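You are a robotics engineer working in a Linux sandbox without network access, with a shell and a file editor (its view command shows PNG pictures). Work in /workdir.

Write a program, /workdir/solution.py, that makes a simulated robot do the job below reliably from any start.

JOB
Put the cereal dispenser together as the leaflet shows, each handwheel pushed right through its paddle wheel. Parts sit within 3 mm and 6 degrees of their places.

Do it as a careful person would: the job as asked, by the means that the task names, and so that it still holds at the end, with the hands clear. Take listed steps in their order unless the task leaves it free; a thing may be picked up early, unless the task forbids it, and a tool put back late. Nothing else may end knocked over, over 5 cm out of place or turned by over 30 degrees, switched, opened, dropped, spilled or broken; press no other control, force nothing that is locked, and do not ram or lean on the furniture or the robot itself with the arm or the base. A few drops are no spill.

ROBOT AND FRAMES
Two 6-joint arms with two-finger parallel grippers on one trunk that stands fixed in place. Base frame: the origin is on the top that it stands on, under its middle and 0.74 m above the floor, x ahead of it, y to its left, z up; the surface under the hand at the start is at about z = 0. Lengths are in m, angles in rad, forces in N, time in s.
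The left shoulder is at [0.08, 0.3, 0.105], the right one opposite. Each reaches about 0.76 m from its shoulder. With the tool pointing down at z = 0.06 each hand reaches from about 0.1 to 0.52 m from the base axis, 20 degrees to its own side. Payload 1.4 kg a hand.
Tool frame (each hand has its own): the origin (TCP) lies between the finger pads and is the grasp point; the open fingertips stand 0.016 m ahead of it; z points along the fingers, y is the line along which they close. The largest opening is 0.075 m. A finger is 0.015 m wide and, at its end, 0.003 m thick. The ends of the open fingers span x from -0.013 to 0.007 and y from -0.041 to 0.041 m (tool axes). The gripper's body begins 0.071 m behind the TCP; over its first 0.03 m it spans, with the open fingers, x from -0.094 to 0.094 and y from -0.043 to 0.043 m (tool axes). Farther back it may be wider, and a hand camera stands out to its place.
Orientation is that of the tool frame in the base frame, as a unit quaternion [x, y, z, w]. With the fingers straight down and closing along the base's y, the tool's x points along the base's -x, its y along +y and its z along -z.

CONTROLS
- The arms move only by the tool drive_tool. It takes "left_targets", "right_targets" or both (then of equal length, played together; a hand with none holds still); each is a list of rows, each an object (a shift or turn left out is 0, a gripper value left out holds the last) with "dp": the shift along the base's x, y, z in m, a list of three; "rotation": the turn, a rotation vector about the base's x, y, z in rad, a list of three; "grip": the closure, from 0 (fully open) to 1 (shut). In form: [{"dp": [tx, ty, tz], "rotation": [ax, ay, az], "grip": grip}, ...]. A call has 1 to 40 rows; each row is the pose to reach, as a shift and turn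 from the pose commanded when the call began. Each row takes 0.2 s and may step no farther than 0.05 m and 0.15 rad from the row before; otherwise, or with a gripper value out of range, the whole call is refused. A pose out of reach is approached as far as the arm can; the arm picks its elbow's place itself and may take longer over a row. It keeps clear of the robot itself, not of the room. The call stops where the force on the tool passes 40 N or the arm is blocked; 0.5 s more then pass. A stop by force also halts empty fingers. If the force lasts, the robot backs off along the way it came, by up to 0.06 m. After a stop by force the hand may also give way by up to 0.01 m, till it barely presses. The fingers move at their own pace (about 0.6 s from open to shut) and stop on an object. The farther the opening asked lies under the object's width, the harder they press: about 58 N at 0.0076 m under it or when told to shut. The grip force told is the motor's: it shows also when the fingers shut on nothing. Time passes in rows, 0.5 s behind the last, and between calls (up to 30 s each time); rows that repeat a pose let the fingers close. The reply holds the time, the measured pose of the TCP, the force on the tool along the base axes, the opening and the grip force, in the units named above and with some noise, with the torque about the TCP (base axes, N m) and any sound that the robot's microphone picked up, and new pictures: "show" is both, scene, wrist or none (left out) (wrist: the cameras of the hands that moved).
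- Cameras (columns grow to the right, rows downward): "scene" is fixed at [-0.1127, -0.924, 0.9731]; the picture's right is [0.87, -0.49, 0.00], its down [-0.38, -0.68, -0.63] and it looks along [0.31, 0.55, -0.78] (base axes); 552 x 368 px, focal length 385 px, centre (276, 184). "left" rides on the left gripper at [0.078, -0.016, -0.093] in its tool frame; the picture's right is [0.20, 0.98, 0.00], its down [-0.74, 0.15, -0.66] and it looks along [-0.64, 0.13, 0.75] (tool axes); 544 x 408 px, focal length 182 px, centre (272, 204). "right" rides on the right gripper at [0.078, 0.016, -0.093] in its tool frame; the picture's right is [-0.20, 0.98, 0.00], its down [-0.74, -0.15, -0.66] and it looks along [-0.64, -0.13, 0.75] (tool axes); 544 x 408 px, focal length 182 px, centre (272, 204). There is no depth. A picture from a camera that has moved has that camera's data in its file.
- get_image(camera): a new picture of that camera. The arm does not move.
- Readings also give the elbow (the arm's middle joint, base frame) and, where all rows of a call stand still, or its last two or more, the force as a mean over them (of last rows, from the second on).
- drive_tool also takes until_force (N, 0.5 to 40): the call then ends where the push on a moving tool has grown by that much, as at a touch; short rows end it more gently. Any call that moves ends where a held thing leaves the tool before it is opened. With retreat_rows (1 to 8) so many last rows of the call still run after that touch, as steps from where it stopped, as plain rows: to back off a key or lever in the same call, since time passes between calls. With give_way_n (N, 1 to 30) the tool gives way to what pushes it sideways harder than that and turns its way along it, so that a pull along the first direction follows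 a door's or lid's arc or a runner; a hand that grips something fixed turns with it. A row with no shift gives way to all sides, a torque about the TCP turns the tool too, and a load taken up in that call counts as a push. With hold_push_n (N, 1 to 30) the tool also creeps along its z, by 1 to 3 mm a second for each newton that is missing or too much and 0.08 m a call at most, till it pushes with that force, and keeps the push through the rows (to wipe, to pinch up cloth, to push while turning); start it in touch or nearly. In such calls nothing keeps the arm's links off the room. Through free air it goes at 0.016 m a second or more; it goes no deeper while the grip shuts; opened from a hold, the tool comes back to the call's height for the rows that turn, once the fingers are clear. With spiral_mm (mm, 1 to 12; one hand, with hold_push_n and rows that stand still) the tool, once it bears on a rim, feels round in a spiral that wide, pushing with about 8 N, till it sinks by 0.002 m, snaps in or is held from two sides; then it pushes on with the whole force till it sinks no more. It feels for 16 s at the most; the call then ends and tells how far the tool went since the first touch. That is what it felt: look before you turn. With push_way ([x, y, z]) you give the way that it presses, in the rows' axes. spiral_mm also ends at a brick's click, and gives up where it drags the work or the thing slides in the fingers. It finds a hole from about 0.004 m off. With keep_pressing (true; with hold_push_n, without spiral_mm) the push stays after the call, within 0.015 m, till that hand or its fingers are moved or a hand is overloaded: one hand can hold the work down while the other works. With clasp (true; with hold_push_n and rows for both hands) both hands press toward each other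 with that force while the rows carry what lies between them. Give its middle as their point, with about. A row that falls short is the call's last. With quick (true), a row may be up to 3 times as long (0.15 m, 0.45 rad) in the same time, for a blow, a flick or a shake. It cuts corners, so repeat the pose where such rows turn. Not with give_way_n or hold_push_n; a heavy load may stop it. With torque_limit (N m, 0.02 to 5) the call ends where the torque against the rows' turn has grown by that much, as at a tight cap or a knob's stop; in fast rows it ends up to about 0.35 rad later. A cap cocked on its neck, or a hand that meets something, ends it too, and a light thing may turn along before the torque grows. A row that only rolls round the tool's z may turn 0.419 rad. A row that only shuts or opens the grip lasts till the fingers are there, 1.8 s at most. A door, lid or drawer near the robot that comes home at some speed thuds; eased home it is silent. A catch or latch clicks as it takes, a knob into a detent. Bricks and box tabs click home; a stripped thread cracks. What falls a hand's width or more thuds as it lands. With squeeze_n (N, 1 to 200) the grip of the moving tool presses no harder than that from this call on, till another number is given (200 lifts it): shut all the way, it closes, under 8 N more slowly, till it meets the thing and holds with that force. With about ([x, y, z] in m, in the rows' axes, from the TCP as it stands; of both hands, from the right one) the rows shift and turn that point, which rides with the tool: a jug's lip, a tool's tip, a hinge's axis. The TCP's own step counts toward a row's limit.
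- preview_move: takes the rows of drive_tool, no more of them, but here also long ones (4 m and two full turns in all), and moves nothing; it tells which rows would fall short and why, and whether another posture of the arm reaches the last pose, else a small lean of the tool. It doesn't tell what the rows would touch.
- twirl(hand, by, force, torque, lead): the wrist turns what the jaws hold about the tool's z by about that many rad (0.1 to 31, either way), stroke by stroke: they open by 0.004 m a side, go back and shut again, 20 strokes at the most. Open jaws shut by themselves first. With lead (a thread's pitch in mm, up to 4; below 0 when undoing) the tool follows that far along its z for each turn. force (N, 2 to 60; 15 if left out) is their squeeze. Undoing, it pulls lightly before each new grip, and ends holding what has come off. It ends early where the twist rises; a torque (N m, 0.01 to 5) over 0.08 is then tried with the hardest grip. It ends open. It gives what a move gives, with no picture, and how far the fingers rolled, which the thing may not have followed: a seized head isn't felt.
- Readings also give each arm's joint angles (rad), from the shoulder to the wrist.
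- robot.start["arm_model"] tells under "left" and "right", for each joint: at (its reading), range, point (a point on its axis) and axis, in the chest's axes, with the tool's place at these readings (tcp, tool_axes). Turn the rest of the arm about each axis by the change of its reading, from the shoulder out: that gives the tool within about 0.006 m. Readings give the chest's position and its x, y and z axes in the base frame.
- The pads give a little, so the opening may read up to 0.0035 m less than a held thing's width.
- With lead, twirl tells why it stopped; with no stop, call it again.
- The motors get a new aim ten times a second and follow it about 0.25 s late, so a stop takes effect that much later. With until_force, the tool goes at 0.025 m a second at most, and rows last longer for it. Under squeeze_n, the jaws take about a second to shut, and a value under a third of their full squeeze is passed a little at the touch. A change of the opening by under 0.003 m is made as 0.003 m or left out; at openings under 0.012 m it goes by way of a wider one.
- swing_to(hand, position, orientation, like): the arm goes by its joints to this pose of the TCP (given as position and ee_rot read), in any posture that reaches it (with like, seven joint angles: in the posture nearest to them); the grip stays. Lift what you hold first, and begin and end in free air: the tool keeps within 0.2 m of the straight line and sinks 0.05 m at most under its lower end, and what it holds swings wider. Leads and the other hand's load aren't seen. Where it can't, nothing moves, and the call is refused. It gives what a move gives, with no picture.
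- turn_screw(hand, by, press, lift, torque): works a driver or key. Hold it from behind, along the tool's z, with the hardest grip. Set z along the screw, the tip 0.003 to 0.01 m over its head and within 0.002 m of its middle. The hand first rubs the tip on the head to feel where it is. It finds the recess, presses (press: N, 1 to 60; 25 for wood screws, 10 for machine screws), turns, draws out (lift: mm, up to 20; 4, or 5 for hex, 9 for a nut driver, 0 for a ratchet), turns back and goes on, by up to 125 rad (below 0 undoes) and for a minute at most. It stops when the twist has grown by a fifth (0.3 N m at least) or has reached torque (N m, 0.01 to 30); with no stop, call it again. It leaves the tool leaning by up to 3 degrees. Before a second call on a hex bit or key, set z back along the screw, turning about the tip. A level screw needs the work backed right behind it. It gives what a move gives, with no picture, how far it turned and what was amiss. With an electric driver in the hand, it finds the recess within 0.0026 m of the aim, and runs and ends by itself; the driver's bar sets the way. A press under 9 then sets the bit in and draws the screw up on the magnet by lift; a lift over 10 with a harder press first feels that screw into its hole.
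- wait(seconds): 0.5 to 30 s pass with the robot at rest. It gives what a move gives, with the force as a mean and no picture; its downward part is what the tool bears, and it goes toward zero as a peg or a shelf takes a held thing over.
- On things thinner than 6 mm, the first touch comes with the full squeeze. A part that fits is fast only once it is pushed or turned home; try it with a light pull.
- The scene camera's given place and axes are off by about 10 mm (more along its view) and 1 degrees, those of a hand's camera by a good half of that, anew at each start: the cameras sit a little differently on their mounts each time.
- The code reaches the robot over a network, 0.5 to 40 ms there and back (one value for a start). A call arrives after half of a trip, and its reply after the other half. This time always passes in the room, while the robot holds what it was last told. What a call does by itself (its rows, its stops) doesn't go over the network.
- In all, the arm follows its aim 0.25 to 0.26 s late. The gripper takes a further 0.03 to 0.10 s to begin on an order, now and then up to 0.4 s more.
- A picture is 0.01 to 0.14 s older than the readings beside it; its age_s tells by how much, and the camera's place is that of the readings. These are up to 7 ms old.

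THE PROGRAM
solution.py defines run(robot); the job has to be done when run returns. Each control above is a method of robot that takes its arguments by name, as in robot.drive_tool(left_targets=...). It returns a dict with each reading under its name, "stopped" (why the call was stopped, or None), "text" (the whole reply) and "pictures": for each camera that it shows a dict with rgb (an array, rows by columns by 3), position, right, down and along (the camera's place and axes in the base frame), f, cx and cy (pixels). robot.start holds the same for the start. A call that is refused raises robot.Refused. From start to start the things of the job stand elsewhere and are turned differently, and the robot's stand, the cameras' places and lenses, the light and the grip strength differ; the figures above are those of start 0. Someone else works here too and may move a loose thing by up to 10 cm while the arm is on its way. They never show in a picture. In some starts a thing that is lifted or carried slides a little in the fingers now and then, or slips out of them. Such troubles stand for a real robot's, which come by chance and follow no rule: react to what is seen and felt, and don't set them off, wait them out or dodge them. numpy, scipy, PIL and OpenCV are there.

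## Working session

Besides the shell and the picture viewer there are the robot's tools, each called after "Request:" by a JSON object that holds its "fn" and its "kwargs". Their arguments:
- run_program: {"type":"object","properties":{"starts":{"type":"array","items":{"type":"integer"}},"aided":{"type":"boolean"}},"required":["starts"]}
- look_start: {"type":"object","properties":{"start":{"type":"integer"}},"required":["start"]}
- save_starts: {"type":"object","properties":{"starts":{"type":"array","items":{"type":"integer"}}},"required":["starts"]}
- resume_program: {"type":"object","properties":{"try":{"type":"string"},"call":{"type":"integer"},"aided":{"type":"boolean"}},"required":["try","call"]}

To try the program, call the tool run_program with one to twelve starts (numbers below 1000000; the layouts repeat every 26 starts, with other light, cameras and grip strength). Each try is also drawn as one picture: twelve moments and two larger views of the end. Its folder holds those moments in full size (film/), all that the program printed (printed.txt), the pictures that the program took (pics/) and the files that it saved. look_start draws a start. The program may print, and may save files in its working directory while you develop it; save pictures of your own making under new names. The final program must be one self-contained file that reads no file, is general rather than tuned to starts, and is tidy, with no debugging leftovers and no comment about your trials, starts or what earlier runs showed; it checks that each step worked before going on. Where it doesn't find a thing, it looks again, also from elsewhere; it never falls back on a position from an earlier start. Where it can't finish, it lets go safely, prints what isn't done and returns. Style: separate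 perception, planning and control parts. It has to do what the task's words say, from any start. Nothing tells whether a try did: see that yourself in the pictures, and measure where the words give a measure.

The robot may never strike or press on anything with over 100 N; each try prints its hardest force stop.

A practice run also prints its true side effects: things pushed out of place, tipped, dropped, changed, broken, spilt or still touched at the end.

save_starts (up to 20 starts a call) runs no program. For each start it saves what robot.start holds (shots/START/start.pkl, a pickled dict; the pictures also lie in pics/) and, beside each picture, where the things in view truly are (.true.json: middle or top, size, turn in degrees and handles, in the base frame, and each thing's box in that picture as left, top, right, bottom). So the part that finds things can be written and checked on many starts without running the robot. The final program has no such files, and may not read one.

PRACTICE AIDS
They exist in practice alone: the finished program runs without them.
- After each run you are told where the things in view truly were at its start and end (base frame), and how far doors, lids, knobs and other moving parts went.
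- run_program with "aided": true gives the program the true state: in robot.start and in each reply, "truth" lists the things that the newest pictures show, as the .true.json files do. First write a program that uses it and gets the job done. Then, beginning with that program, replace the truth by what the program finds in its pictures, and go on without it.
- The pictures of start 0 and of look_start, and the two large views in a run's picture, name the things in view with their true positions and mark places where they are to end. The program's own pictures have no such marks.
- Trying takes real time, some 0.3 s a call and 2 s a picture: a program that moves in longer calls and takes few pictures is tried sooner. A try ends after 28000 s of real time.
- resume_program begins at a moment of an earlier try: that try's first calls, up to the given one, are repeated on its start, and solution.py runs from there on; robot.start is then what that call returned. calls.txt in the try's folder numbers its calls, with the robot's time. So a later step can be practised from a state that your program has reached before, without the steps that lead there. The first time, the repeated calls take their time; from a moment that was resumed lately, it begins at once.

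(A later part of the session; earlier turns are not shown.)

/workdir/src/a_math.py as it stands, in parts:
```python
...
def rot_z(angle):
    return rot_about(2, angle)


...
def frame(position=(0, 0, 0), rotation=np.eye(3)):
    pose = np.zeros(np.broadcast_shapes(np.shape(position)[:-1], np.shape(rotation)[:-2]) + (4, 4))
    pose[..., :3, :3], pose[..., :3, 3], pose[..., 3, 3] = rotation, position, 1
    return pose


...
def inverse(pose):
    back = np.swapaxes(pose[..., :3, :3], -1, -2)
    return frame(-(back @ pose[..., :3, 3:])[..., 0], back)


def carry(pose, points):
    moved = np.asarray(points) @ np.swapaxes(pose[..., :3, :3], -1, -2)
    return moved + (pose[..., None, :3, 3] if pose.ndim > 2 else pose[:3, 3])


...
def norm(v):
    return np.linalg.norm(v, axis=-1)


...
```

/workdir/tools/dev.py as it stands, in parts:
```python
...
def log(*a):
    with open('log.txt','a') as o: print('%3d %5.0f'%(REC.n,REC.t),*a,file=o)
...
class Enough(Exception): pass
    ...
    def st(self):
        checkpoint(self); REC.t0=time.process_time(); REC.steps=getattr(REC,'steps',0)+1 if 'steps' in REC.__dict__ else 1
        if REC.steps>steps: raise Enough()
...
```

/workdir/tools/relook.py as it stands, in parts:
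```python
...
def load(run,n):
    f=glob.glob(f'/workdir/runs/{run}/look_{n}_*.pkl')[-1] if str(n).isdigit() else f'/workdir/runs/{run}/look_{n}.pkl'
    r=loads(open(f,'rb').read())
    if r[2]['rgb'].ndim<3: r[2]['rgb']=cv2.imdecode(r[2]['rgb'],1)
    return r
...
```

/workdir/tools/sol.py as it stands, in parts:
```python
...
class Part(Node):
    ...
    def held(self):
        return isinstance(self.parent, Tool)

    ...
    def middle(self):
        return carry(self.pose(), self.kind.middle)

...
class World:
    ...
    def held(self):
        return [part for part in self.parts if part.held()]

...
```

Request:
{"fn": "run_program", "kwargs": {"starts": [396,406,325,375,408,409,410,411,412,413,414,415], "aided": true}}

```text
start 396: the program ran to its end; ended at 1138 s after 530 calls; force stops 0; side effects: none; picture: runs/094_start396/film.png
truly, at the start (base frame, m): dispenser stand middle [0.269, -0.302, 0.065], turned -99.0 degrees; crumb tray middle [0.278, -0.786, 0.01], turned -23.0 degrees; dispenser bridge middle [0.252, 0.188, 0.006], turned -10.0 degrees; dispenser chute middle [0.155, -0.1, 0.033], turned -77.0 degrees; paddle wheel middle [0.147, -0.007, 0.019], turned -87.0 degrees; orange handwheel middle [0.217, 0.062, 0.017], turned -90.0 degrees; cereal hopper middle [0.321, -0.075, 0.065], turned -87.0 degrees; orange hopper lid middle [0.349, 0.054, 0.016], turned -95.0 degrees; dispenser chute middle [0.147, -0.534, 0.033], turned -90.0 degrees; paddle wheel middle [0.117, -0.611, 0.019], turned -75.0 degrees; green handwheel middle [0.217, -0.662, 0.017], turned -90.0 degrees; cereal hopper middle [0.426, -0.489, 0.065], turned -85.0 degrees; green hopper lid middle [0.352, -0.635, 0.016], turned -80.0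 degrees; dispenser leaflet middle [0.602, -0.021, 0.133], turned -89.0 degrees; card deck middle [0.585, 0.62, 0.01], turned -83.0 degrees
truly, at the end (base frame, m): dispenser stand middle [0.31, -0.242, 0.065], turned -97.0 degrees; crumb tray middle [0.309, -0.242, 0.026], turned 83.0 degrees; dispenser bridge middle [0.311, -0.241, 0.116], turned 83.0 degrees; dispenser chute middle [0.319, -0.181, 0.139], turned -97.0 degrees; paddle wheel middle [0.318, -0.181, 0.157], turned -97.0 degrees; orange handwheel middle [0.308, -0.18, 0.157], turned -98.0 degrees; cereal hopper middle [0.319, -0.181, 0.231], turned -98.0 degrees; orange hopper lid middle [0.32, -0.181, 0.305], turned -98.0 degrees; dispenser chute middle [0.303, -0.3, 0.139], turned -97.0 degrees; paddle wheel middle [0.304, -0.3, 0.157], turned 83.0 degrees; green handwheel middle [0.293, -0.299, 0.157], turned -97.0 degrees; cereal hopper middle [0.304, -0.301, 0.231], turned -97.0 degrees; green hopper lid middle [0.304, -0.301, 0.305], turned -6.0 degrees
The dispenser is put together.

start 406: the program ran to its end; ended at 1077 s after 517 calls; force stops 0; side effects: none; picture: runs/094_start406/film.png
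truly, at the start (base frame, m): dispenser stand middle [0.225, -0.295, 0.065], turned -86.0 degrees; crumb tray middle [0.225, -0.808, 0.01], turned 8.0 degrees; dispenser bridge middle [0.238, 0.2, 0.006], turned 3.0 degrees; dispenser chute middle [0.272, -0.103, 0.033], turned -92.0 degrees; paddle wheel middle [0.197, -0.038, 0.019], turned -80.0 degrees; orange handwheel middle [0.217, 0.062, 0.017], turned -90.0 degrees; cereal hopper middle [0.4, -0.1, 0.065], turned -113.0 degrees; orange hopper lid middle [0.371, 0.04, 0.016], turned -77.0 degrees; dispenser chute middle [0.141, -0.502, 0.033], turned -70.0 degrees; paddle wheel middle [0.234, -0.588, 0.019], turned -90.0 degrees; green handwheel middle [0.217, -0.662, 0.017], turned -90.0 degrees; cereal hopper middle [0.387, -0.436, 0.065], turned -87.0 degrees; green hopper lid middle [0.352, -0.657, 0.016], turned -81.0 degrees; dispenser leaflet middle [0.593, 0.032, 0.133], turned -92.0 degrees; card deck middle [0.585, 0.62, 0.01], turned -83.0 degrees
truly, at the end (base frame, m): dispenser stand middle [0.305, -0.339, 0.065], turned -92.0 degrees; crumb tray middle [0.304, -0.34, 0.026], turned 88.0 degrees; dispenser bridge middle [0.306, -0.34, 0.116], turned -92.0 degrees; dispenser chute middle [0.308, -0.28, 0.139], turned -91.0 degrees; paddle wheel middle [0.308, -0.28, 0.157], turned -91.0 degrees; orange handwheel middle [0.298, -0.28, 0.157], turned -97.0 degrees; cereal hopper middle [0.308, -0.279, 0.231], turned 179.0 degrees; orange hopper lid middle [0.309, -0.279, 0.305], turned -91.0 degrees; dispenser chute middle [0.303, -0.399, 0.139], turned -92.0 degrees; paddle wheel middle [0.302, -0.399, 0.157], turned -91.0 degrees; green handwheel middle [0.292, -0.399, 0.157], turned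 -91.0 degrees; cereal hopper middle [0.303, -0.4, 0.231], turned -92.0 degrees; green hopper lid middle [0.303, -0.4, 0.305], turned -92.0 degrees
The dispenser is put together.

start 325: the program ran to its end; ended at 1066 s after 497 calls; force stops 0; side effects: none; picture: runs/094_start325/film.png
truly, at the start (base frame, m): dispenser stand middle [0.272, -0.201, 0.065], turned -77.0 degrees; crumb tray middle [0.195, -0.693, 0.01], turned 15.0 degrees; dispenser bridge middle [0.312, 0.284, 0.006], turned 0.0 degrees; dispenser chute middle [0.192, -0.001, 0.033], turned -91.0 degrees; paddle wheel middle [0.114, 0.021, 0.019], turned -63.0 degrees; orange handwheel middle [0.217, 0.162, 0.017], turned -90.0 degrees; cereal hopper middle [0.33, 0.021, 0.065], turned -99.0 degrees; orange hopper lid middle [0.337, 0.154, 0.016], turned -98.0 degrees; dispenser chute middle [0.167, -0.409, 0.033], turned -102.0 degrees; paddle wheel middle [0.192, -0.501, 0.019], turned -101.0 degrees; green handwheel middle [0.217, -0.562, 0.017], turned -90.0 degrees; cereal hopper middle [0.334, -0.431, 0.065], turned -90.0 degrees; green hopper lid middle [0.406, -0.557, 0.016], turned -110.0 degrees; dispenser leaflet middle [0.599, 0.208, 0.133], turned -87.0 degrees
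truly, at the end (base frame, m): dispenser stand middle [0.292, -0.2, 0.065], turned -77.0 degrees; crumb tray middle [0.291, -0.201, 0.026], turned -77.0 degrees; dispenser bridge middle [0.293, -0.2, 0.116], turned 103.0 degrees; dispenser chute middle [0.278, -0.142, 0.139], turned -77.0 degrees; paddle wheel middle [0.278, -0.142, 0.157], turned -77.0 degrees; orange handwheel middle [0.268, -0.145, 0.157], turned 108.0 degrees; cereal hopper middle [0.279, -0.142, 0.231], turned -78.0 degrees; orange hopper lid middle [0.28, -0.142, 0.305], turned -78.0 degrees; dispenser chute middle [0.306, -0.259, 0.139], turned -76.0 degrees; paddle wheel middle [0.307, -0.258, 0.157], turned -76.0 degrees; green handwheel middle [0.296, -0.261, 0.157], turned -77.0 degrees; cereal hopper middle [0.306, -0.258, 0.231], turned -75.0 degrees; green hopper lid middle [0.307, -0.257, 0.305], turned -75.0 degrees
The dispenser is put together.

start 375: the program ran to its end; ended at 1245 s after 580 calls; force stops 0; side effects: none; picture: runs/094_start375/film.png
truly, at the start (base frame, m): dispenser stand middle [0.212, -0.204, 0.065], turned -95.0 degrees; crumb tray middle [0.162, -0.656, 0.01], turned -2.0 degrees; dispenser bridge middle [0.286, 0.292, 0.006], turned -21.0 degrees; dispenser chute middle [0.166, -0.004, 0.033], turned -111.0 degrees; paddle wheel middle [0.279, 0.014, 0.019], turned -100.0 degrees; orange handwheel middle [0.217, 0.162, 0.017], turned -90.0 degrees; cereal hopper middle [0.414, -0.05, 0.065], turned -89.0 degrees; orange hopper lid middle [0.381, 0.12, 0.016], turned -116.0 degrees; dispenser chute middle [0.123, -0.422, 0.033], turned -109.0 degrees; paddle wheel middle [0.219, -0.49, 0.019], turned -93.0 degrees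; green handwheel middle [0.217, -0.562, 0.017], turned -90.0 degrees; cereal hopper middle [0.437, -0.297, 0.065], turned -84.0 degrees; green hopper lid middle [0.342, -0.445, 0.016], turned -57.0 degrees; dispenser leaflet middle [0.588, 0.128, 0.133], turned -89.0 degrees
truly, at the end (base frame, m): dispenser stand middle [0.283, -0.195, 0.065], turned -93.0 degrees; crumb tray middle [0.282, -0.196, 0.026], turned 87.0 degrees; dispenser bridge middle [0.283, -0.196, 0.116], turned 87.0 degrees; dispenser chute middle [0.286, -0.136, 0.139], turned -91.0 degrees; paddle wheel middle [0.286, -0.136, 0.157], turned -92.0 degrees; orange handwheel middle [0.275, -0.135, 0.157], turned 90.0 degrees; cereal hopper middle [0.286, -0.136, 0.231], turned 179.0 degrees; orange hopper lid middle [0.287, -0.136, 0.305], turned -91.0 degrees; dispenser chute middle [0.281, -0.256, 0.139], turned -91.0 degrees; green handwheel middle [0.269, -0.256, 0.157], turned -92.0 degrees; cereal hopper middle [0.281, -0.256, 0.231], turned -91.0 degrees; green hopper lid middle [0.282, -0.256, 0.305], turned -1.0 degrees
The dispenser is put together.

start 408: the program ran to its end; ended at 1131 s after 534 calls; force stops 0; side effects: none; picture: runs/094_start408/film.png
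truly, at the start (base frame, m): dispenser stand middle [0.203, -0.202, 0.065], turned -98.0 degrees; crumb tray middle [0.317, -0.671, 0.01], turned 14.0 degrees; dispenser bridge middle [0.301, 0.292, 0.006], turned -8.0 degrees; dispenser chute middle [0.216, 0.002, 0.033], turned -92.0 degrees; paddle wheel middle [0.266, 0.076, 0.019], turned -74.0 degrees; orange handwheel middle [0.217, 0.162, 0.017], turned -90.0 degrees; cereal hopper middle [0.371, -0.081, 0.065], turned -100.0 degrees; orange hopper lid middle [0.383, 0.119, 0.016], turned -78.0 degrees; dispenser chute middle [0.214, -0.409, 0.033], turned -102.0 degrees; paddle wheel middle [0.109, -0.444, 0.019], turned -113.0 degrees; green handwheel middle [0.217, -0.562, 0.017], turned -90.0 degrees; cereal hopper middle [0.41, -0.337, 0.065], turned -88.0 degrees; green hopper lid middle [0.343, -0.516, 0.016], turned -58.0 degrees; dispenser leaflet middle [0.59, 0.103, 0.133], turned -95.0 degrees
truly, at the end (base frame, m): dispenser stand middle [0.288, -0.217, 0.065], turned -99.0 degrees; crumb tray middle [0.287, -0.218, 0.026], turned 81.0 degrees; dispenser bridge middle [0.289, -0.217, 0.116], turned -99.0 degrees; dispenser chute middle [0.298, -0.157, 0.139], turned -99.0 degrees; paddle wheel middle [0.298, -0.157, 0.157], turned -99.0 degrees; orange handwheel middle [0.287, -0.156, 0.157], turned 88.0 degrees; cereal hopper middle [0.298, -0.157, 0.231], turned 171.0 degrees; orange hopper lid middle [0.299, -0.157, 0.305], turned -99.0 degrees; dispenser chute middle [0.28, -0.276, 0.139], turned -100.0 degrees; paddle wheel middle [0.279, -0.276, 0.157], turned -100.0 degrees; green handwheel middle [0.269, -0.274, 0.157], turned -100.0 degrees; cereal hopper middle [0.28, -0.277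, 0.231], turned -10.0 degrees; green hopper lid middle [0.28, -0.277, 0.305], turned -10.0 degrees
The dispenser is put together.

start 409: the simulator could not run this start; take another

start 410: the program ran to its end; ended at 1110 s after 542 calls; force stops 0; side effects: none; picture: runs/094_start410/film.png
truly, at the start (base frame, m): dispenser stand middle [0.271, -0.292, 0.065], turned -88.0 degrees; crumb tray middle [0.269, -0.801, 0.01], turned 37.0 degrees; dispenser bridge middle [0.308, 0.178, 0.006], turned 6.0 degrees; dispenser chute middle [0.143, -0.145, 0.033], turned -90.0 degrees; paddle wheel middle [0.11, -0.012, 0.019], turned -58.0 degrees; orange handwheel middle [0.217, 0.062, 0.017], turned -90.0 degrees; cereal hopper middle [0.316, -0.077, 0.065], turned -86.0 degrees; orange hopper lid middle [0.385, 0.044, 0.016], turned -92.0 degrees; paddle wheel middle [0.175, -0.554, 0.019], turned -89.0 degrees; green handwheel middle [0.217, -0.662, 0.017], turned -90.0 degrees; cereal hopper middle [0.412, -0.465, 0.065], turned -90.0 degrees; green hopper lid middle [0.418, -0.618, 0.016], turned -116.0 degrees; dispenser leaflet middle [0.592, 0.012, 0.133], turned -87.0 degrees; card deck middle [0.585, 0.62, 0.01], turned -83.0 degrees
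truly, at the end (base frame, m): dispenser stand middle [0.321, -0.242, 0.065], turned -90.0 degrees; crumb tray middle [0.32, -0.243, 0.026], turned 90.0 degrees; dispenser bridge middle [0.321, -0.242, 0.116], turned -90.0 degrees; dispenser chute middle [0.321, -0.181, 0.139], turned -89.0 degrees; paddle wheel middle [0.321, -0.181, 0.157], turned -89.0 degrees; orange handwheel middle [0.31, -0.181, 0.157], turned 96.0 degrees; cereal hopper middle [0.322, -0.181, 0.231], turned -90.0 degrees; orange hopper lid middle [0.322, -0.181, 0.305], turned -90.0 degrees; dispenser chute middle [0.322, -0.302, 0.139], turned -89.0 degrees; paddle wheel middle [0.321, -0.302, 0.157], turned -89.0 degrees; green handwheel middle [0.311, -0.302, 0.157], turned -89.0 degrees; cereal hopper middle [0.322, -0.302, 0.231], turned -88.0 degrees; green hopper lid middle [0.322, -0.302, 0.305], turned -88.0 degrees
The dispenser is put together.

start 411: the program ran to its end; ended at 1199 s after 546 calls; force stops 0; side effects: none; picture: runs/094_start411/film.png
truly, at the start (base frame, m): dispenser stand middle [0.237, -0.205, 0.065], turned -85.0 degrees; crumb tray middle [0.152, -0.697, 0.01], turned 16.0 degrees; dispenser bridge middle [0.328, 0.289, 0.006], turned -21.0 degrees; dispenser chute middle [0.152, -0.001, 0.033], turned -117.0 degrees; paddle wheel middle [0.103, 0.086, 0.019], turned -107.0 degrees; orange handwheel middle [0.217, 0.162, 0.017], turned -90.0 degrees; cereal hopper middle [0.392, 0.004, 0.065], turned -59.0 degrees; orange hopper lid middle [0.33, 0.14, 0.016], turned -91.0 degrees; dispenser chute middle [0.137, -0.418, 0.033], turned -72.0 degrees; paddle wheel middle [0.156, -0.499, 0.019], turned -107.0 degrees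; green handwheel middle [0.217, -0.562, 0.017], turned -90.0 degrees; cereal hopper middle [0.447, -0.335, 0.065], turned -99.0 degrees; green hopper lid middle [0.367, -0.503, 0.016], turned -69.0 degrees; dispenser leaflet middle [0.598, 0.132, 0.133], turned -88.0 degrees
truly, at the end (base frame, m): dispenser stand middle [0.284, -0.177, 0.065], turned -77.0 degrees; crumb tray middle [0.283, -0.178, 0.026], turned -77.0 degrees; dispenser bridge middle [0.285, -0.176, 0.116], turned 103.0 degrees; dispenser chute middle [0.271, -0.117, 0.139], turned -77.0 degrees; paddle wheel middle [0.271, -0.117, 0.157], turned 103.0 degrees; orange handwheel middle [0.261, -0.12, 0.157], turned -82.0 degrees; cereal hopper middle [0.272, -0.117, 0.231], turned -77.0 degrees; orange hopper lid middle [0.271, -0.117, 0.305], turned -167.0 degrees; dispenser chute middle [0.299, -0.235, 0.139], turned -78.0 degrees; paddle wheel middle [0.299, -0.235, 0.157], turned -78.0 degrees; green handwheel middle [0.288, -0.237, 0.157], turned -78.0 degrees; cereal hopper middle [0.299, -0.234, 0.231], turned -78.0 degrees; green hopper lid middle [0.299, -0.233, 0.305], turned 12.0 degrees
The dispenser is put together.

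start 412: the program ran to its end; ended at 1117 s after 517 calls; force stops 0; side effects: none; picture: runs/094_start412/film.png
truly, at the start (base frame, m): dispenser stand middle [0.2, -0.194, 0.065], turned -87.0 degrees; crumb tray middle [0.306, -0.685, 0.01], turned 0.0 degrees; dispenser bridge middle [0.281, 0.297, 0.006], turned 9.0 degrees; dispenser chute middle [0.249, 0.008, 0.033], turned -82.0 degrees; paddle wheel middle [0.26, 0.092, 0.019], turned -81.0 degrees; orange handwheel middle [0.217, 0.162, 0.017], turned -90.0 degrees; cereal hopper middle [0.352, -0.11, 0.065], turned -70.0 degrees; orange hopper lid middle [0.385, 0.144, 0.016], turned -88.0 degrees; dispenser chute middle [0.148, -0.394, 0.033], turned -87.0 degrees; paddle wheel middle [0.252, -0.432, 0.019], turned -123.0 degrees; green handwheel middle [0.217, -0.562, 0.017], turned -90.0 degrees; cereal hopper middle [0.384, -0.383, 0.065], turned -88.0 degrees; green hopper lid middle [0.426, -0.532, 0.016], turned -73.0 degrees; dispenser leaflet middle [0.588, 0.135, 0.133], turned -85.0 degrees
truly, at the end (base frame, m): dispenser stand middle [0.298, -0.187, 0.065], turned -92.0 degrees; crumb tray middle [0.297, -0.187, 0.026], turned 88.0 degrees; dispenser bridge middle [0.299, -0.187, 0.116], turned -92.0 degrees; dispenser chute middle [0.3, -0.127, 0.139], turned -91.0 degrees; paddle wheel middle [0.301, -0.127, 0.157], turned -91.0 degrees; orange handwheel middle [0.289, -0.126, 0.157], turned 94.0 degrees; cereal hopper middle [0.3, -0.126, 0.231], turned -91.0 degrees; orange hopper lid middle [0.301, -0.127, 0.305], turned -91.0 degrees; dispenser chute middle [0.297, -0.247, 0.139], turned -93.0 degrees; green handwheel middle [0.286, -0.246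, 0.157], turned -93.0 degrees; cereal hopper middle [0.297, -0.248, 0.231], turned -93.0 degrees; green hopper lid middle [0.298, -0.247, 0.305], turned -3.0 degrees
The dispenser is put together.

start 413: the program ran to its end; ended at 904 s after 354 calls; force stops 0; side effects: none; picture: runs/094_start413/film.png
truly, at the start (base frame, m): dispenser stand middle [0.205, -0.201, 0.065], turned -84.0 degrees; crumb tray middle [0.374, -0.677, 0.01], turned 12.0 degrees; dispenser bridge middle [0.28, 0.289, 0.006], turned -10.0 degrees; dispenser chute middle [0.236, 0.001, 0.033], turned -78.0 degrees; paddle wheel middle [0.149, -0.006, 0.019], turned -72.0 degrees; orange handwheel middle [0.217, 0.162, 0.017], turned -90.0 degrees; cereal hopper middle [0.369, -0.091, 0.065], turned -86.0 degrees; orange hopper lid middle [0.386, 0.044, 0.016], turned -117.0 degrees; dispenser chute middle [0.159, -0.402, 0.033], turned -91.0 degrees; paddle wheel middle [0.22, -0.494, 0.019], turned -113.0 degrees; green handwheel middle [0.217, -0.562, 0.017], turned -90.0 degrees; cereal hopper middle [0.371, -0.298, 0.065], turned -102.0 degrees; green hopper lid middle [0.352, -0.45, 0.016], turned -93.0 degrees; dispenser leaflet middle [0.583, 0.108, 0.133], turned -88.0 degrees
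truly, at the end (base frame, m): dispenser stand middle [0.283, -0.179, 0.065], turned -78.0 degrees; crumb tray middle [0.282, -0.179, 0.026], turned 102.0 degrees; dispenser bridge middle [0.358, -0.147, 0.017], turned 102.0 degrees; dispenser chute middle [0.236, 0.0, 0.033], turned -78.0 degrees; paddle wheel middle [0.149, -0.006, 0.019], turned -72.0 degrees; orange handwheel middle [0.217, 0.162, 0.017], turned -90.0 degrees; cereal hopper middle [0.092, -0.675, 0.065], turned 179.0 degrees; orange hopper lid middle [0.386, 0.044, 0.016], turned -117.0 degrees; dispenser chute middle [0.159, -0.402, 0.033], turned -91.0 degrees; paddle wheel middle [0.22, -0.494, 0.019], turned -113.0 degrees; green handwheel middle [0.217, -0.562, 0.017], turned -90.0 degrees; cereal hopper middle [0.092, -0.515, 0.065], turned 157.0 degrees; green hopper lid middle [0.352, -0.45, 0.016], turned -93.0 degrees
Not done, or not in its place: bridge, chute, chute, paddle wheel, paddle wheel, orange handwheel, green handwheel, hopper, hopper, orange lid, green lid.

start 414: the program ran to its end; ended at 1131 s after 533 calls; force stops 0; side effects: none; picture: runs/094_start414/film.png
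truly, at the start (base frame, m): dispenser stand middle [0.28, -0.201, 0.065], turned -84.0 degrees; crumb tray middle [0.181, -0.677, 0.01], turned -19.0 degrees; dispenser bridge middle [0.313, 0.282, 0.006], turned -5.0 degrees; dispenser chute middle [0.149, -0.043, 0.033], turned -86.0 degrees; paddle wheel middle [0.204, 0.096, 0.019], turned -75.0 degrees; orange handwheel middle [0.217, 0.162, 0.017], turned -90.0 degrees; cereal hopper middle [0.323, 0.011, 0.065], turned -92.0 degrees; orange hopper lid middle [0.37, 0.163, 0.016], turned -96.0 degrees; dispenser chute middle [0.146, -0.433, 0.033], turned -113.0 degrees; paddle wheel middle [0.23, -0.407, 0.019], turned -91.0 degrees; green handwheel middle [0.217, -0.562, 0.017], turned -90.0 degrees; cereal hopper middle [0.345, -0.415, 0.065], turned -83.0 degrees; green hopper lid middle [0.403, -0.547, 0.016], turned -94.0 degrees; dispenser leaflet middle [0.581, 0.11, 0.133], turned -87.0 degrees
truly, at the end (base frame, m): dispenser stand middle [0.29, -0.198, 0.065], turned -90.0 degrees; crumb tray middle [0.289, -0.198, 0.026], turned 90.0 degrees; dispenser bridge middle [0.29, -0.198, 0.116], turned 90.0 degrees; dispenser chute middle [0.291, -0.138, 0.139], turned -89.0 degrees; paddle wheel middle [0.291, -0.138, 0.157], turned -89.0 degrees; orange handwheel middle [0.28, -0.138, 0.157], turned -95.0 degrees; cereal hopper middle [0.291, -0.138, 0.231], turned -90.0 degrees; orange hopper lid middle [0.291, -0.138, 0.305], turned -89.0 degrees; dispenser chute middle [0.291, -0.259, 0.139], turned -90.0 degrees; paddle wheel middle [0.29, -0.259, 0.157], turned -90.0 degrees; green handwheel middle [0.28, -0.259, 0.157], turned -90.0 degrees; cereal hopper middle [0.291, -0.259, 0.231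], turned -90.0 degrees; green hopper lid middle [0.291, -0.259, 0.305], turned -90.0 degrees
The dispenser is put together.

start 415: the program ran to its end; ended at 1118 s after 500 calls; force stops 0; side effects: none; picture: runs/094_start415/film.png
truly, at the start (base frame, m): dispenser stand middle [0.278, -0.298, 0.065], turned -80.0 degrees; crumb tray middle [0.226, -0.789, 0.01], turned 25.0 degrees; dispenser bridge middle [0.313, 0.207, 0.006], turned -10.0 degrees; dispenser chute middle [0.193, -0.093, 0.033], turned -123.0 degrees; paddle wheel middle [0.201, -0.001, 0.019], turned -100.0 degrees; orange handwheel middle [0.217, 0.062, 0.017], turned -90.0 degrees; cereal hopper middle [0.359, -0.078, 0.065], turned -99.0 degrees; orange hopper lid middle [0.353, 0.071, 0.016], turned -95.0 degrees; dispenser chute middle [0.146, -0.367, 0.033], turned -87.0 degrees; paddle wheel middle [0.13, -0.58, 0.019], turned -54.0 degrees; green handwheel middle [0.217, -0.662, 0.017], turned -90.0 degrees; cereal hopper middle [0.319, -0.521, 0.065], turned -96.0 degrees; green hopper lid middle [0.417, -0.656, 0.016], turned -115.0 degrees; dispenser leaflet middle [0.613, 0.073, 0.133], turned -90.0 degrees; card deck middle [0.585, 0.62, 0.01], turned -83.0 degrees
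truly, at the end (base frame, m): dispenser stand middle [0.309, -0.3, 0.065], turned -86.0 degrees; crumb tray middle [0.308, -0.301, 0.026], turned -86.0 degrees; dispenser bridge middle [0.31, -0.299, 0.116], turned -86.0 degrees; dispenser chute middle [0.306, -0.239, 0.139], turned -85.0 degrees; paddle wheel middle [0.306, -0.239, 0.157], turned -85.0 degrees; orange handwheel middle [0.295, -0.24, 0.157], turned -91.0 degrees; cereal hopper middle [0.306, -0.239, 0.231], turned -84.0 degrees; orange hopper lid middle [0.306, -0.239, 0.305], turned -174.0 degrees; dispenser chute middle [0.314, -0.359, 0.139], turned -85.0 degrees; paddle wheel middle [0.315, -0.358, 0.157], turned 95.0 degrees; green handwheel middle [0.304, -0.36, 0.157], turned -85.0 degrees; cereal hopper middle [0.314, -0.359, 0.231], turned -85.0 degrees; green hopper lid middle [0.315, -0.359, 0.305], turned -85.0 degrees
The dispenser is put together.
```

```bash
cd /workdir; tools/sm 094 | cut -c1-260
```

```text
== 094_start325 497  1066 
 st>R trR 
  !45 the tray is not where it was
  trR br>L 
  !104 the left arm stopped in row 11 (left hand): the held thing left the tool; the commanded pose is now 
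  br>L brR chR chR pw>R pwR pwR ohL ghR hoR hoR olR glR FIN
  END tr1.4 br1.0 ch0.7 ch0.7 pawh0.7 pawh1.6 orha1.3 grha0.5 ho0.7 ho0.7 orli1.6 grli2.1
The dispenser is put together.
== 094_start375 580  1244 
 st>R trR br>L brR chR chR pwR pwR ohL ghR hoR ho>R hoR olR glR FIN
  END tr1.4 br1.0 ch0.9 ch1.6 pawh0.9 pawh1.1 orha1.0 grha1.7 ho0.9 ho1.6 orli1.3 grli2.4
The dispenser is put together.
== 094_start396 530  1138 
 ho>R st>R trR br>L brR chR chR pw>R pwR pwR ohL ghR hoR hoR olR glR FIN
  END tr1.0/0.87 br1.4 ch2.2 ch1.6 pawh1.6 pawh2.0 orha1.5 grha1.4 ho2.2 ho1.4 orli3.1 grli1.4
The dispenser is put together.
== 094_start406 517  1077 
 ho>R st>R 
  !37 the stand has moved
  st>R trR br>L brR chR chR pw>R pwR pwR ohL ghR hoR hoR olR 
  !442 it does not show how the orange lid sits in the fingers
  olR glR FIN
  END tr1.4 br1.4 ch1.3 ch0.1 pawh1.3 pawh0.9 orha1.7 grha0.8 ho0.9 ho1.0 orli1.9 grli1.0
The dispenser is put together.
== 094_start408 534  1131 
 ho>R st>R trR ho>R br>L brR 
  !152 the bridge is not where it was
  brR chR chR pwR pwR ohL ghR hoR hoR olR glR FIN
  END tr1.4 br1.0 ch0.9 ch1.4 pawh0.9 pawh0.4 orha0.3 grha0.8 ho0.9 ho1.6 orli1.8 grli1.6
The dispenser is put together.
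== 094_start410 542  1110 
 ho>R st>R trR brR 
  !150 the bridge cannot be put there as it is held
  br>R brR chR chR pw>R pwR pwR ohL ghR hoR hoR olR glR FIN
  END tr1.4 br0.0 ch1.0 ch1.0 pawh1.0 pawh0.0 orha1.3 grha0.2 ho1.4 ho1.0 orli1.4 grli1.0
The dispenser is put together.
== 094_start411 546  1198 
 st>R trR ol>R br>L 
  !129 the left arm stopped in row 8 (left hand): the held thing left the tool; the commanded pose is now t
  br>L brR 
  !164 the right arm stopped in row 6 (right hand): the held thing left the tool; the commanded pose is now
  brR chR chR pwR pwR ohL ghR hoL hoR olR glR FIN
  END tr1.4 br1.4 ch1.6 ch1.6 pawh1.6 pawh1.6 orha0.9 grha0.8 ho2.2 ho2.1 orli1.6 grli2.9
The dispenser is put together.
== 094_start412 517  1117 
 ho>R st>R gh>R trR br>L brR chL chR pwR pwR ohL ghR hoR hoR olR glR FIN
  END tr1.0 br1.0 ch0.1 ch1.1 pawh0.9 pawh0.1 orha1.1 grha0.7 ho1.0 ho1.5 orli0.9 grli2.1
The dispenser is put together.
== 094_start413 354   903 
 ho>R ho>R st>R trR br>L brR 
  !166 the right arm stopped in row 6 (right hand): the held thing left the tool; the commanded pose is now
  !350 the hands find no way to put the bridge in
  END tr1.0 br128.2/9.00 ch164.1/9.00 ch238.5/9.00 pawh216.5/9.00 pawh300.7/9.00 orha320.0/9.00 grha357.9/9.00 ho606.0/9.00 ho381.9/9.00 orli351.9/9.00 grli363.0/9.00
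Not done, or not in its place: bridge, chute, chute, paddle wheel, paddle wheel, orange handwheel, green handwheel, hopper, hopper, orange lid, green lid.
== 094_start414 533  1130 
 st>L trR ch>R br>L brR chR chR pwR ho>R pwR ohL ghR hoR hoR olR glR FIN
  END tr1.0 br0.0 ch1.0 ch1.4 pawh1.0 pawh1.0 orha0.2 grha1.0 ho1.0 ho1.4 orli1.0 grli1.4
The dispenser is put together.
== 094_start415 500  1118 
 st>R trR br>L brR chR chR pwR pwR ohL ghR hoR hoR olR glR FIN
  END tr1.4 br1.4 ch1.7 ch1.2 pawh1.7 pawh2.5 orha0.9 grha1.1 ho1.7 ho1.2 orli1.7 grli2.0
The dispenser is put together.
```

View /workdir/runs/094_start413/film.png

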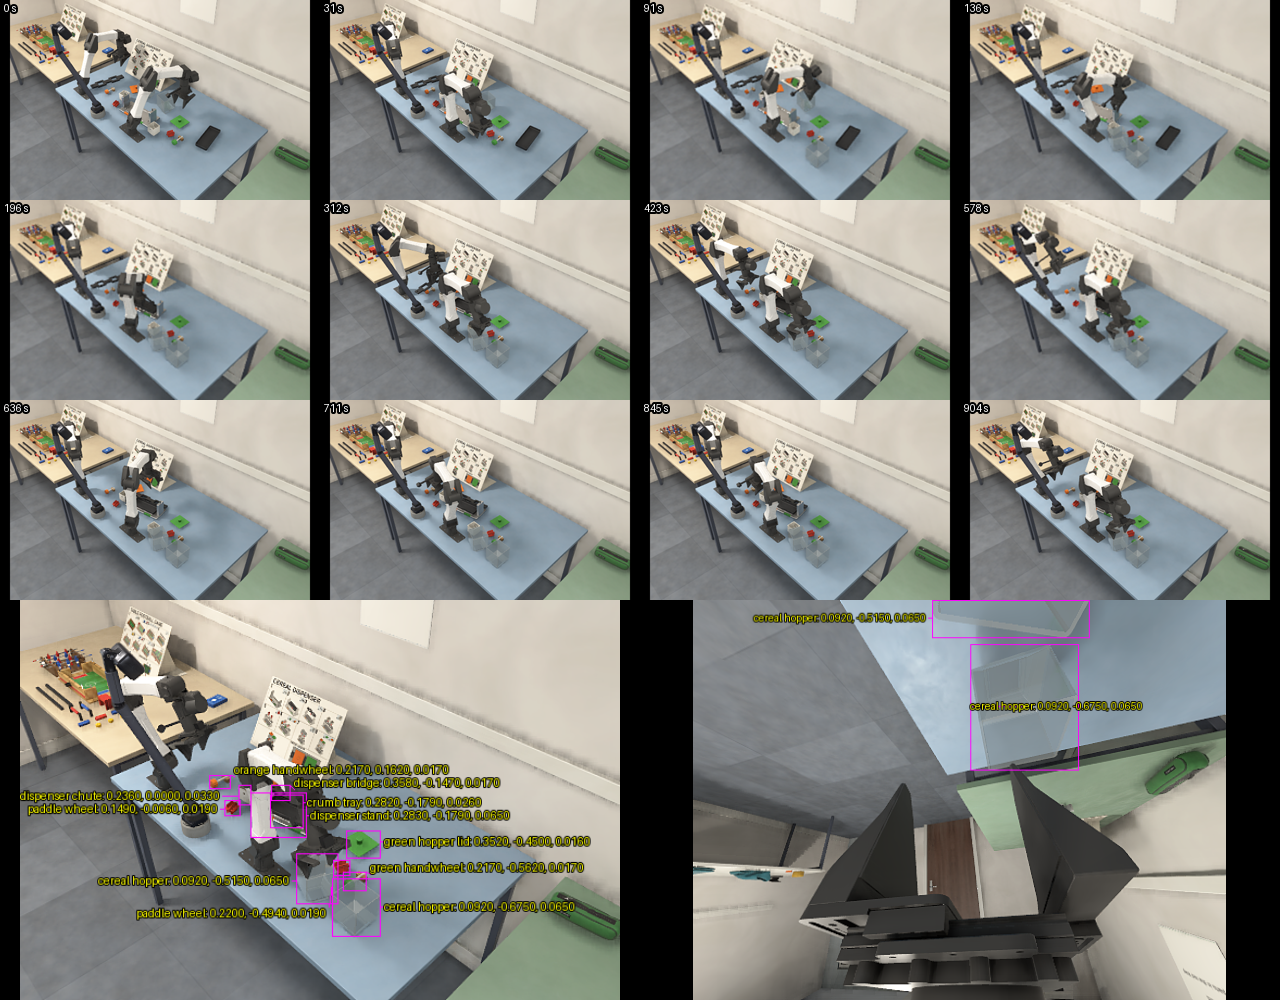

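```bash
cd /workdir; awk '$1>=160' runs/094_start413/log.txt | grep -v " END" | cut -c1-170 | awk 'NF>4' | head -70; grep -n "def bridge_kind" -A28 src/d_parts.py; grep -n "^class Kind" -A62 src/d_parts.py
```

```text
163   371  look right  st 0.52/513 br 0.61/465
165   379  look right  st 0.53/199 br 0.63/467
166   382   TEXT stopped in row 6 (right hand): the held thing left the tool; the commanded pose is now the measured one stopped in row 6 (right hand): the held thing lef
166   382 TROUBLE the right arm stopped in row 6 (right hand): the held thing left the tool; the commanded pose is now the measured one T [-33.4  44.9 167. ] yaw 176 tilt
167   382  look right  !br 0.07/469
168   382  look right  !br 0.07/470
183   426  look left  !ho 0.24/57
207   492  look left  +pawh 0.49/44 +ho 0.57/69 !ho 0.18/81
210   504  look right  !br 0.13/578
212   508  look right  !br 0.20/323 +ho 0.41/119
214   514  look right  !br 0.18/411
218   525  look left  !ho 0.10/384
221   534  look right  +ho 0.52/202
240   584  look left  +ho 0.55/70 !ho 0.21/80
256   627  look right  !br 0.13/551
258   630  look right  !br 0.17/403
260   636  look right  !br 0.21/387
299   750  look left  !ho 0.17/81
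304   763  look right  !br 0.12/554
306   767  look right  !br 0.19/334
308   772  look right  !br 0.17/405
347   885  look left  +ho 0.57/66
350   895  look right  !pawh 0.13/83
350   895 STOPPING the hands find no way to put the bridge in
354   903    misfit@0 0.7 -0.2 [ 0.3 -0.4 -0.7  0.8 -0.2 -0.1]
115:def bridge_kind():
116-    s = Shape("black")
117-    edge = [(-140, -22), (-96, -22), (-96, -36), (-24, -36), (-24, -18), (24, -18), (24, -36), (96, -36), (96, -22), (140, -22)]
118-    outline = np.array(edge + [(-x, -y) for x, y in edge])
119-    s.loft([(outline, -5.8), (outline, 5.8)], solid=False)
120-    for facing in (-1, 1):
121-        s.plate(24, 18, 6 * facing, facing=facing)
122-        for side in (-1, 1):
123-            s.plate(22, 22, 6 * facing, at(side * 118), facing)
124-            s.mark(circle(5.5, 12), at(side * PIN_X, 0, 6 * facing, rot_x((1 - facing) * np.pi / 2)))
125-            for bar in (-1, 1):
126-                s.plate(36, 6.9, 6 * facing, at(side * WINDOW_X, bar * 29.1), facing)
127-                s.plate(6.9, 22.2, 6 * facing, at(side * WINDOW_X + bar * 29.1), facing)
128-    for side in (-1, 1):
129-        s.loft([(square(22.2, 22.2), 5.8), (square(22.2, 22.2), -5.8)], at(side * WINDOW_X), caps=(1, -1), solid=False)
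130-        s.keep_clear(36, 36, -6, 6, side * WINDOW_X)
131-        s.keep_clear(22, 22, -6, 6, side * 118)
132-    s.keep_clear(24, 18, -6, 6)
133-    symmetries = np.concatenate([turns(rot_z, 2), turns(rot_z, 2) @ turned(rot_x(np.pi))])
134-    return Kind(s, symmetries, [at(z=6)], pinches(at(z=6), 10.5, 36, 58, range(-30, 31, 10), -10),
135-                slants=(0, -6, 6, -12, 12))
136-
137-
138-def chute_kind():
139-    s = Shape("white")
140-    outer, inner, spout, bore = square(29, 29, 3.7), square(25.9, 25.9, 0.5), square(20.4, 20.4, 1), square(17.5, 17.5, 0.5)
141-    s.loft([(spout, 0), (spout, 16), (outer, 16), (outer, 66), (inner, 66), (inner, 26), (bore, 16), (bore, 0)],
142-           caps=(0, 0), round_sides=True, unseen=(1, 5, 6))
143-    for side in (-1, 1):
36:class Kind:
37-    """What alike parts share.
38-
39-    Lies are the poses in which such a part rests on the table, the usual one first; marks are spots of a known colour.
40-    The fingers may come at it slanted sideways by one of the slants; it then tips up as they close. Rescues are
41-    further grasps for a part that has fallen over.
42-    """
43-
44-    def __init__(self, shape, symmetries, lies, grasps, marks=None, slants=(0,), rescues=()):
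45-        self.shape, self.symmetries, self.lies, self.grasps, self.rescues = shape, symmetries, lies, grasps, rescues
46-        self.slants, self.skin = slants, shape.skin()
47-        corners = shape.triangles.reshape(-1, 3)
48-        self.middle = (corners.min(0) + corners.max(0)) / 2
49-        self.radius = norm(corners - self.middle).max()
50-        self.marks = marks or [(shape.colour, self.middle)]
51-
52-    def nearest_lie(self, pose):
53-        lies = np.concatenate([lie @ self.symmetries for lie in self.lies])
54-        return lies[np.argmax(lies[:, 2, :3] @ pose[2, :3])]
55-
56-    def level(self, pose):
57-        """The resting pose nearest to a pose."""
58-        lie = self.nearest_lie(pose)
59-        turn = pose[:3, :3] @ lie[:3, :3].T
60-        flat = rot_z(np.arctan2(turn[1, 0] - turn[0, 1], turn[0, 0] + turn[1, 1]))
61-        return frame(np.r_[pose[:2, 3], lie[2, 3]], flat @ lie[:3, :3])
62-
63-    def tipped(self, pose):
64-        return np.max(pose[..., 2, :3] @ (self.lies[0] @ self.symmetries)[:, 2, :3].T) < 0.7
65-
66-    def grasps_at(self, pose):
67-        return [*self.grasps, *self.rescues] if self.tipped(pose) else self.grasps
68-
69-    def slants_at(self, pose):
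70-        return np.array((0, -8, 8, -16, 16) if self.tipped(pose) else self.slants) * DEG
71-
72-    def headings(self, lie, step):
73-        """The turns on the table that make a difference to a part that lies like this."""
74-        alike = np.sum((lie @ self.symmetries @ inverse(lie))[:, 2, 2] > 0.999)
75-        return np.arange(0, 2 * np.pi / alike - 1e-6, step)
76-
77-
78-ACROSS = turned(rot_z(np.pi / 2))
79-WINDOW_X, PIN_X, HOLE_Z, KNOB_RADIUS, KNOB_FACE = 60, 128, 51, 17, -42.3
80-CHUTE_HEEL = at(0, 29, 16)
81-
82-
83-def stand_kind():
84-    s = Shape("steel")
85-    s.block(139.7, 62.1, 3.7, 16, bevel=2.8)
86-    s.keep_clear(140, 62, 0, 20)
87-    for side in (-1, 1):
88-        s.block(8.6, 29, 16, 109.4, at(side * PIN_X), caps=(0, 1), unseen=(0,), bevel=0.8)
89-        s.loft([(circle(4.9, 12), 109.4), (circle(4.9, 12), 130)], at(side * PIN_X), caps=(0, 1), round_sides=True,
90-               unseen=(0,), bevel=2)
91-        s.block(89.4, 1.35, 16, 19.8, at(0, side * 43), caps=(0, 1))
92-        s.block(1.35, 29.4, 16, 19.8, at(side * 103), caps=(0, 1))
93-        s.block(27.9, 6.3, 5.1, 16.15, at(side * WINDOW_X, -56), colour="green" if side > 0 else "orange")
94-        s.keep_clear(8.5, 28.5, 18, 110, side * PIN_X)
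95-        s.keep_clear(5, 5, 110, 130, side * PIN_X)
96-    grasps = [g for side in (-1, 1) for turn in turns(rot_z, 2)
97-              for g in pinches(at(side * PIN_X, 0, 109.5) @ ACROSS @ turn, 35, 17.2, 45, range(-30, 51, 10))]
98-    marks = [("orange", np.array([-WINDOW_X, -56, 16]) * MM), ("green", np.array([WINDOW_X, -56, 16]) * MM)]
```

```bash
cd /workdir; export OMP_NUM_THREADS=1 OPENBLAS_NUM_THREADS=1; RAW=1 COLS=2 python3 tools/relook.py 094_start413 167,169,210,214; python3 - <<'E'
exec(open('/workdir/tools/relook.py').read().split("if __name__")[0])
W,cam,pic,w,T=load('094_start413',214)
for t in T:
    if 'bridge' in t['name'] or 'stand' in t['name']: print(t)
E
```

```text
167 tr 0.53/65 !grli 0.59/10 ch 0.53/62 st 0.40/154 ho 0.46/36 !ho 0.21/18 !br 0.07/469
169 tr 0.35/27 grli 0.68/65 orli 0.53/19 ch 0.64/26 !grha 0.62/12 !ch 0.74/10 orha 0.60/19 pawh 0.53/41 st 0.50/117
210 tr 0.56/126 grli 0.62/179 orli 0.64/67 ch 0.39/53 !pawh 0.21/121 st 0.47/434 !br 0.13/578
214 tr 0.55/37 orli 0.66/111 ch 0.59/162 grha 0.62/35 pawh 0.51/109 st 0.42/242 !ho 0.28/86 !br 0.18/411
{'name': 'dispenser stand', 'centre': [0.283, -0.179, 0.065], 'size': [0.28, 0.124, 0.13], 'yaw': -78.0, 'tilt': 0, 'foot_top_z': [0.0, 0.13]}
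{'name': 'dispenser bridge', 'centre': [0.358, -0.147, 0.017], 'size': [0.28, 0.072, 0.012], 'yaw': 102.0, 'tilt': 18, 'foot_top_z': [0.0, 0.033]}
```

View /workdir/view/a.png

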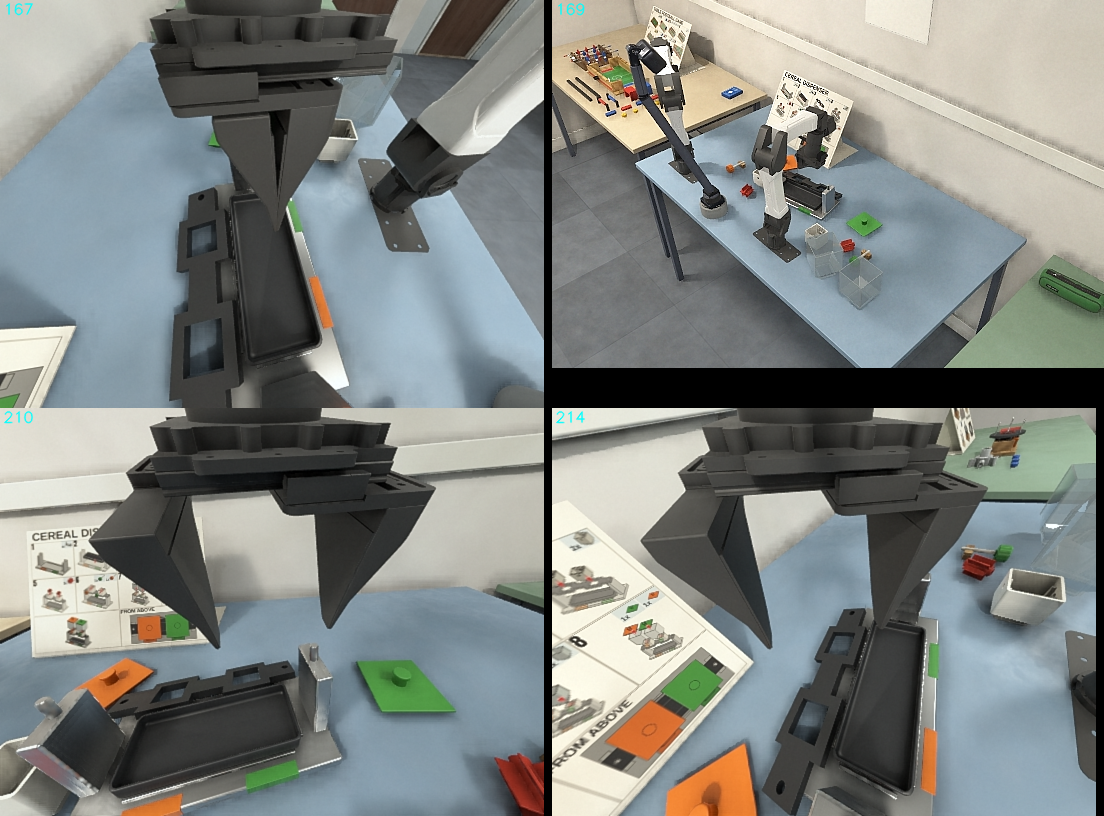

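```bash
cd /workdir; export OMP_NUM_THREADS=1 OPENBLAS_NUM_THREADS=1; cat > tools/drops.py <<'E'
import sys; sys.argv=['x']
exec(open('/workdir/tools/relook.py').read().split("if __name__")[0])
import re
n=0
for d in sorted(glob.glob('/workdir/runs/0[3-9]*_start*')):
    if not os.path.exists(d+'/log.txt'): continue
    L=open(d+'/log.txt').read().split('\n'); run=d.split('/')[-1]
    if not os.path.exists(d+'/look_0_scene.pkl') and not L[0].strip().startswith('0 '): continue
    n+=1; part=None
    for l in L:
        m=re.match(r'.*MOVE (.*) (left|right) ',l)
        if m: part=m[1]
        if 'TROUBLE' in l and ('left the tool' in l or 'slipped out' in l):
            c=int(l.split()[0]); out=''
            for k in (c+3,c+2,c+1):
                try: W,cam,pic,w,T=load(run,k)
                except Exception: continue
                p=[p for p in W.parts if p.name==part and (p.held() or not p.known)]
                ts=[t for t in T or [] if TN.get(t['name'])==part]; st=[t for t in T or [] if 'stand' in t['name']]
                if ts and p and st:
                    t=min(ts,key=lambda t:norm(p[0].middle()[:2]-t['centre'][:2])); S=frame((*st[0]['centre'][:2],0),rot_z(st[0]['yaw']*DEG))
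                    out='from z %3d -> tilt %3d z %s rel %s moved %d'%(p[0].middle()[2]*1e3,t['tilt'],t['foot_top_z'],(carry(inverse(S),np.array(t['centre']))/MM).round(),norm(p[0].middle()[:2]-t['centre'][:2])*1e3); break
            print(run,c,part,out,'FIN' if any('FINISHED' in x for x in L) else 'FAIL')
print(n)
E
python3 tools/drops.py 2>&1 | cut -c1-150
```

```text
030_start10 102 bridge from z   5 -> tilt   0 z [0.0, 0.012] rel [-449. -122.    6.] moved 7 FAIL
030_start20 512 green lid from z 218 -> tilt   0 z [0.0, 0.032] rel [377. 106.  16.] moved 31 FIN
031_start10 97 bridge from z 181 -> tilt   6 z [-0.001, 0.034] rel [-48. 116.  16.] moved 67 FIN
031_start24 402 orange lid from z 223 -> tilt   0 z [0.0, 0.032] rel [-338.  106.   16.] moved 29 FIN
042_start6 74 tray from z 147 -> tilt  14 z [0.0, 0.039] rel [505.  26.  19.] moved 27 FIN
047_start271 177 bridge from z   6 -> tilt   0 z [0.0, 0.012] rel [-298. -167.    6.] moved 3 FIN
053_start288 492 green lid from z 227 -> tilt   0 z [0.0, 0.032] rel [432.  37.  16.] moved 28 FIN
053_start288 507 green lid from z 202 -> tilt   0 z [0.0, 0.032] rel [408.  58.  16.] moved 12 FIN
057_start271 619 green lid from z 183 -> tilt   0 z [0.0, 0.032] rel [276.  40.  16.] moved 62 FIN
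058_start309 501 green lid from z 206 -> tilt   0 z [0.0, 0.032] rel [313.  31.  16.] moved 11 FIN
060_start309 133 bridge from z   6 -> tilt   0 z [0.0, 0.012] rel [-459.   79.    6.] moved 4 FIN
060_start321 133 tray from z  96 -> tilt   1 z [0.016, 0.041] rel [ 3.  1. 29.] moved 73 FAIL
060_start325 671 green lid from z 254 -> tilt   0 z [0.0, 0.032] rel [365.  52.  16.] moved 27 FIN
069_start323 100 tray from z  30 -> tilt   4 z [0.016, 0.046] rel [ 8. -3. 31.] moved 16 FIN
070_start344 72 tray from z  55 -> tilt   0 z [0.0, 0.02] rel [537.  41.  10.] moved 16 FIN
071_start350 48 hopper from z  77 -> tilt  90 z [0.0, 0.095] rel [452. 162.  48.] moved 188 FAIL
071_start351 45 bridge from z 174 -> tilt   0 z [0.0, 0.012] rel [-465.  177.    6.] moved 12 FIN
071_start356 156 bridge from z   6 -> tilt   0 z [0.0, 0.012] rel [-184. -173.    6.] moved 4 FIN
083_start372 136 chute from z 214 -> tilt  90 z [0.0, 0.058] rel [-350. -129.   29.] moved 130 FIN
086_start384 89 tray from z  35 -> tilt   0 z [0.0, 0.02] rel [557. -54.  10.] moved 15 FIN
092_start397 164 chute from z 170 -> tilt  90 z [0.0, 0.058] rel [-229. -179.   29.] moved 105 FIN
092_start402 426 green lid from z 191 -> tilt   0 z [0.0, 0.032] rel [343. -18.  16.] moved 37 FIN
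094_start325 104 bridge from z   6 -> tilt   0 z [0.0, 0.012] rel [-470.  135.    6.] moved 11 FIN
094_start411 129 bridge from z   7 -> tilt   0 z [0.0, 0.012] rel [-443.  153.    6.] moved 7 FIN
094_start411 164 bridge from z 132 -> tilt   0 z [0.0, 0.012] rel [-298.   95.    6.] moved 21 FIN
094_start413 166 bridge from z 145 -> tilt  18 z [0.0, 0.033] rel [-16.  80.  17.] moved 74 FAIL
166
```

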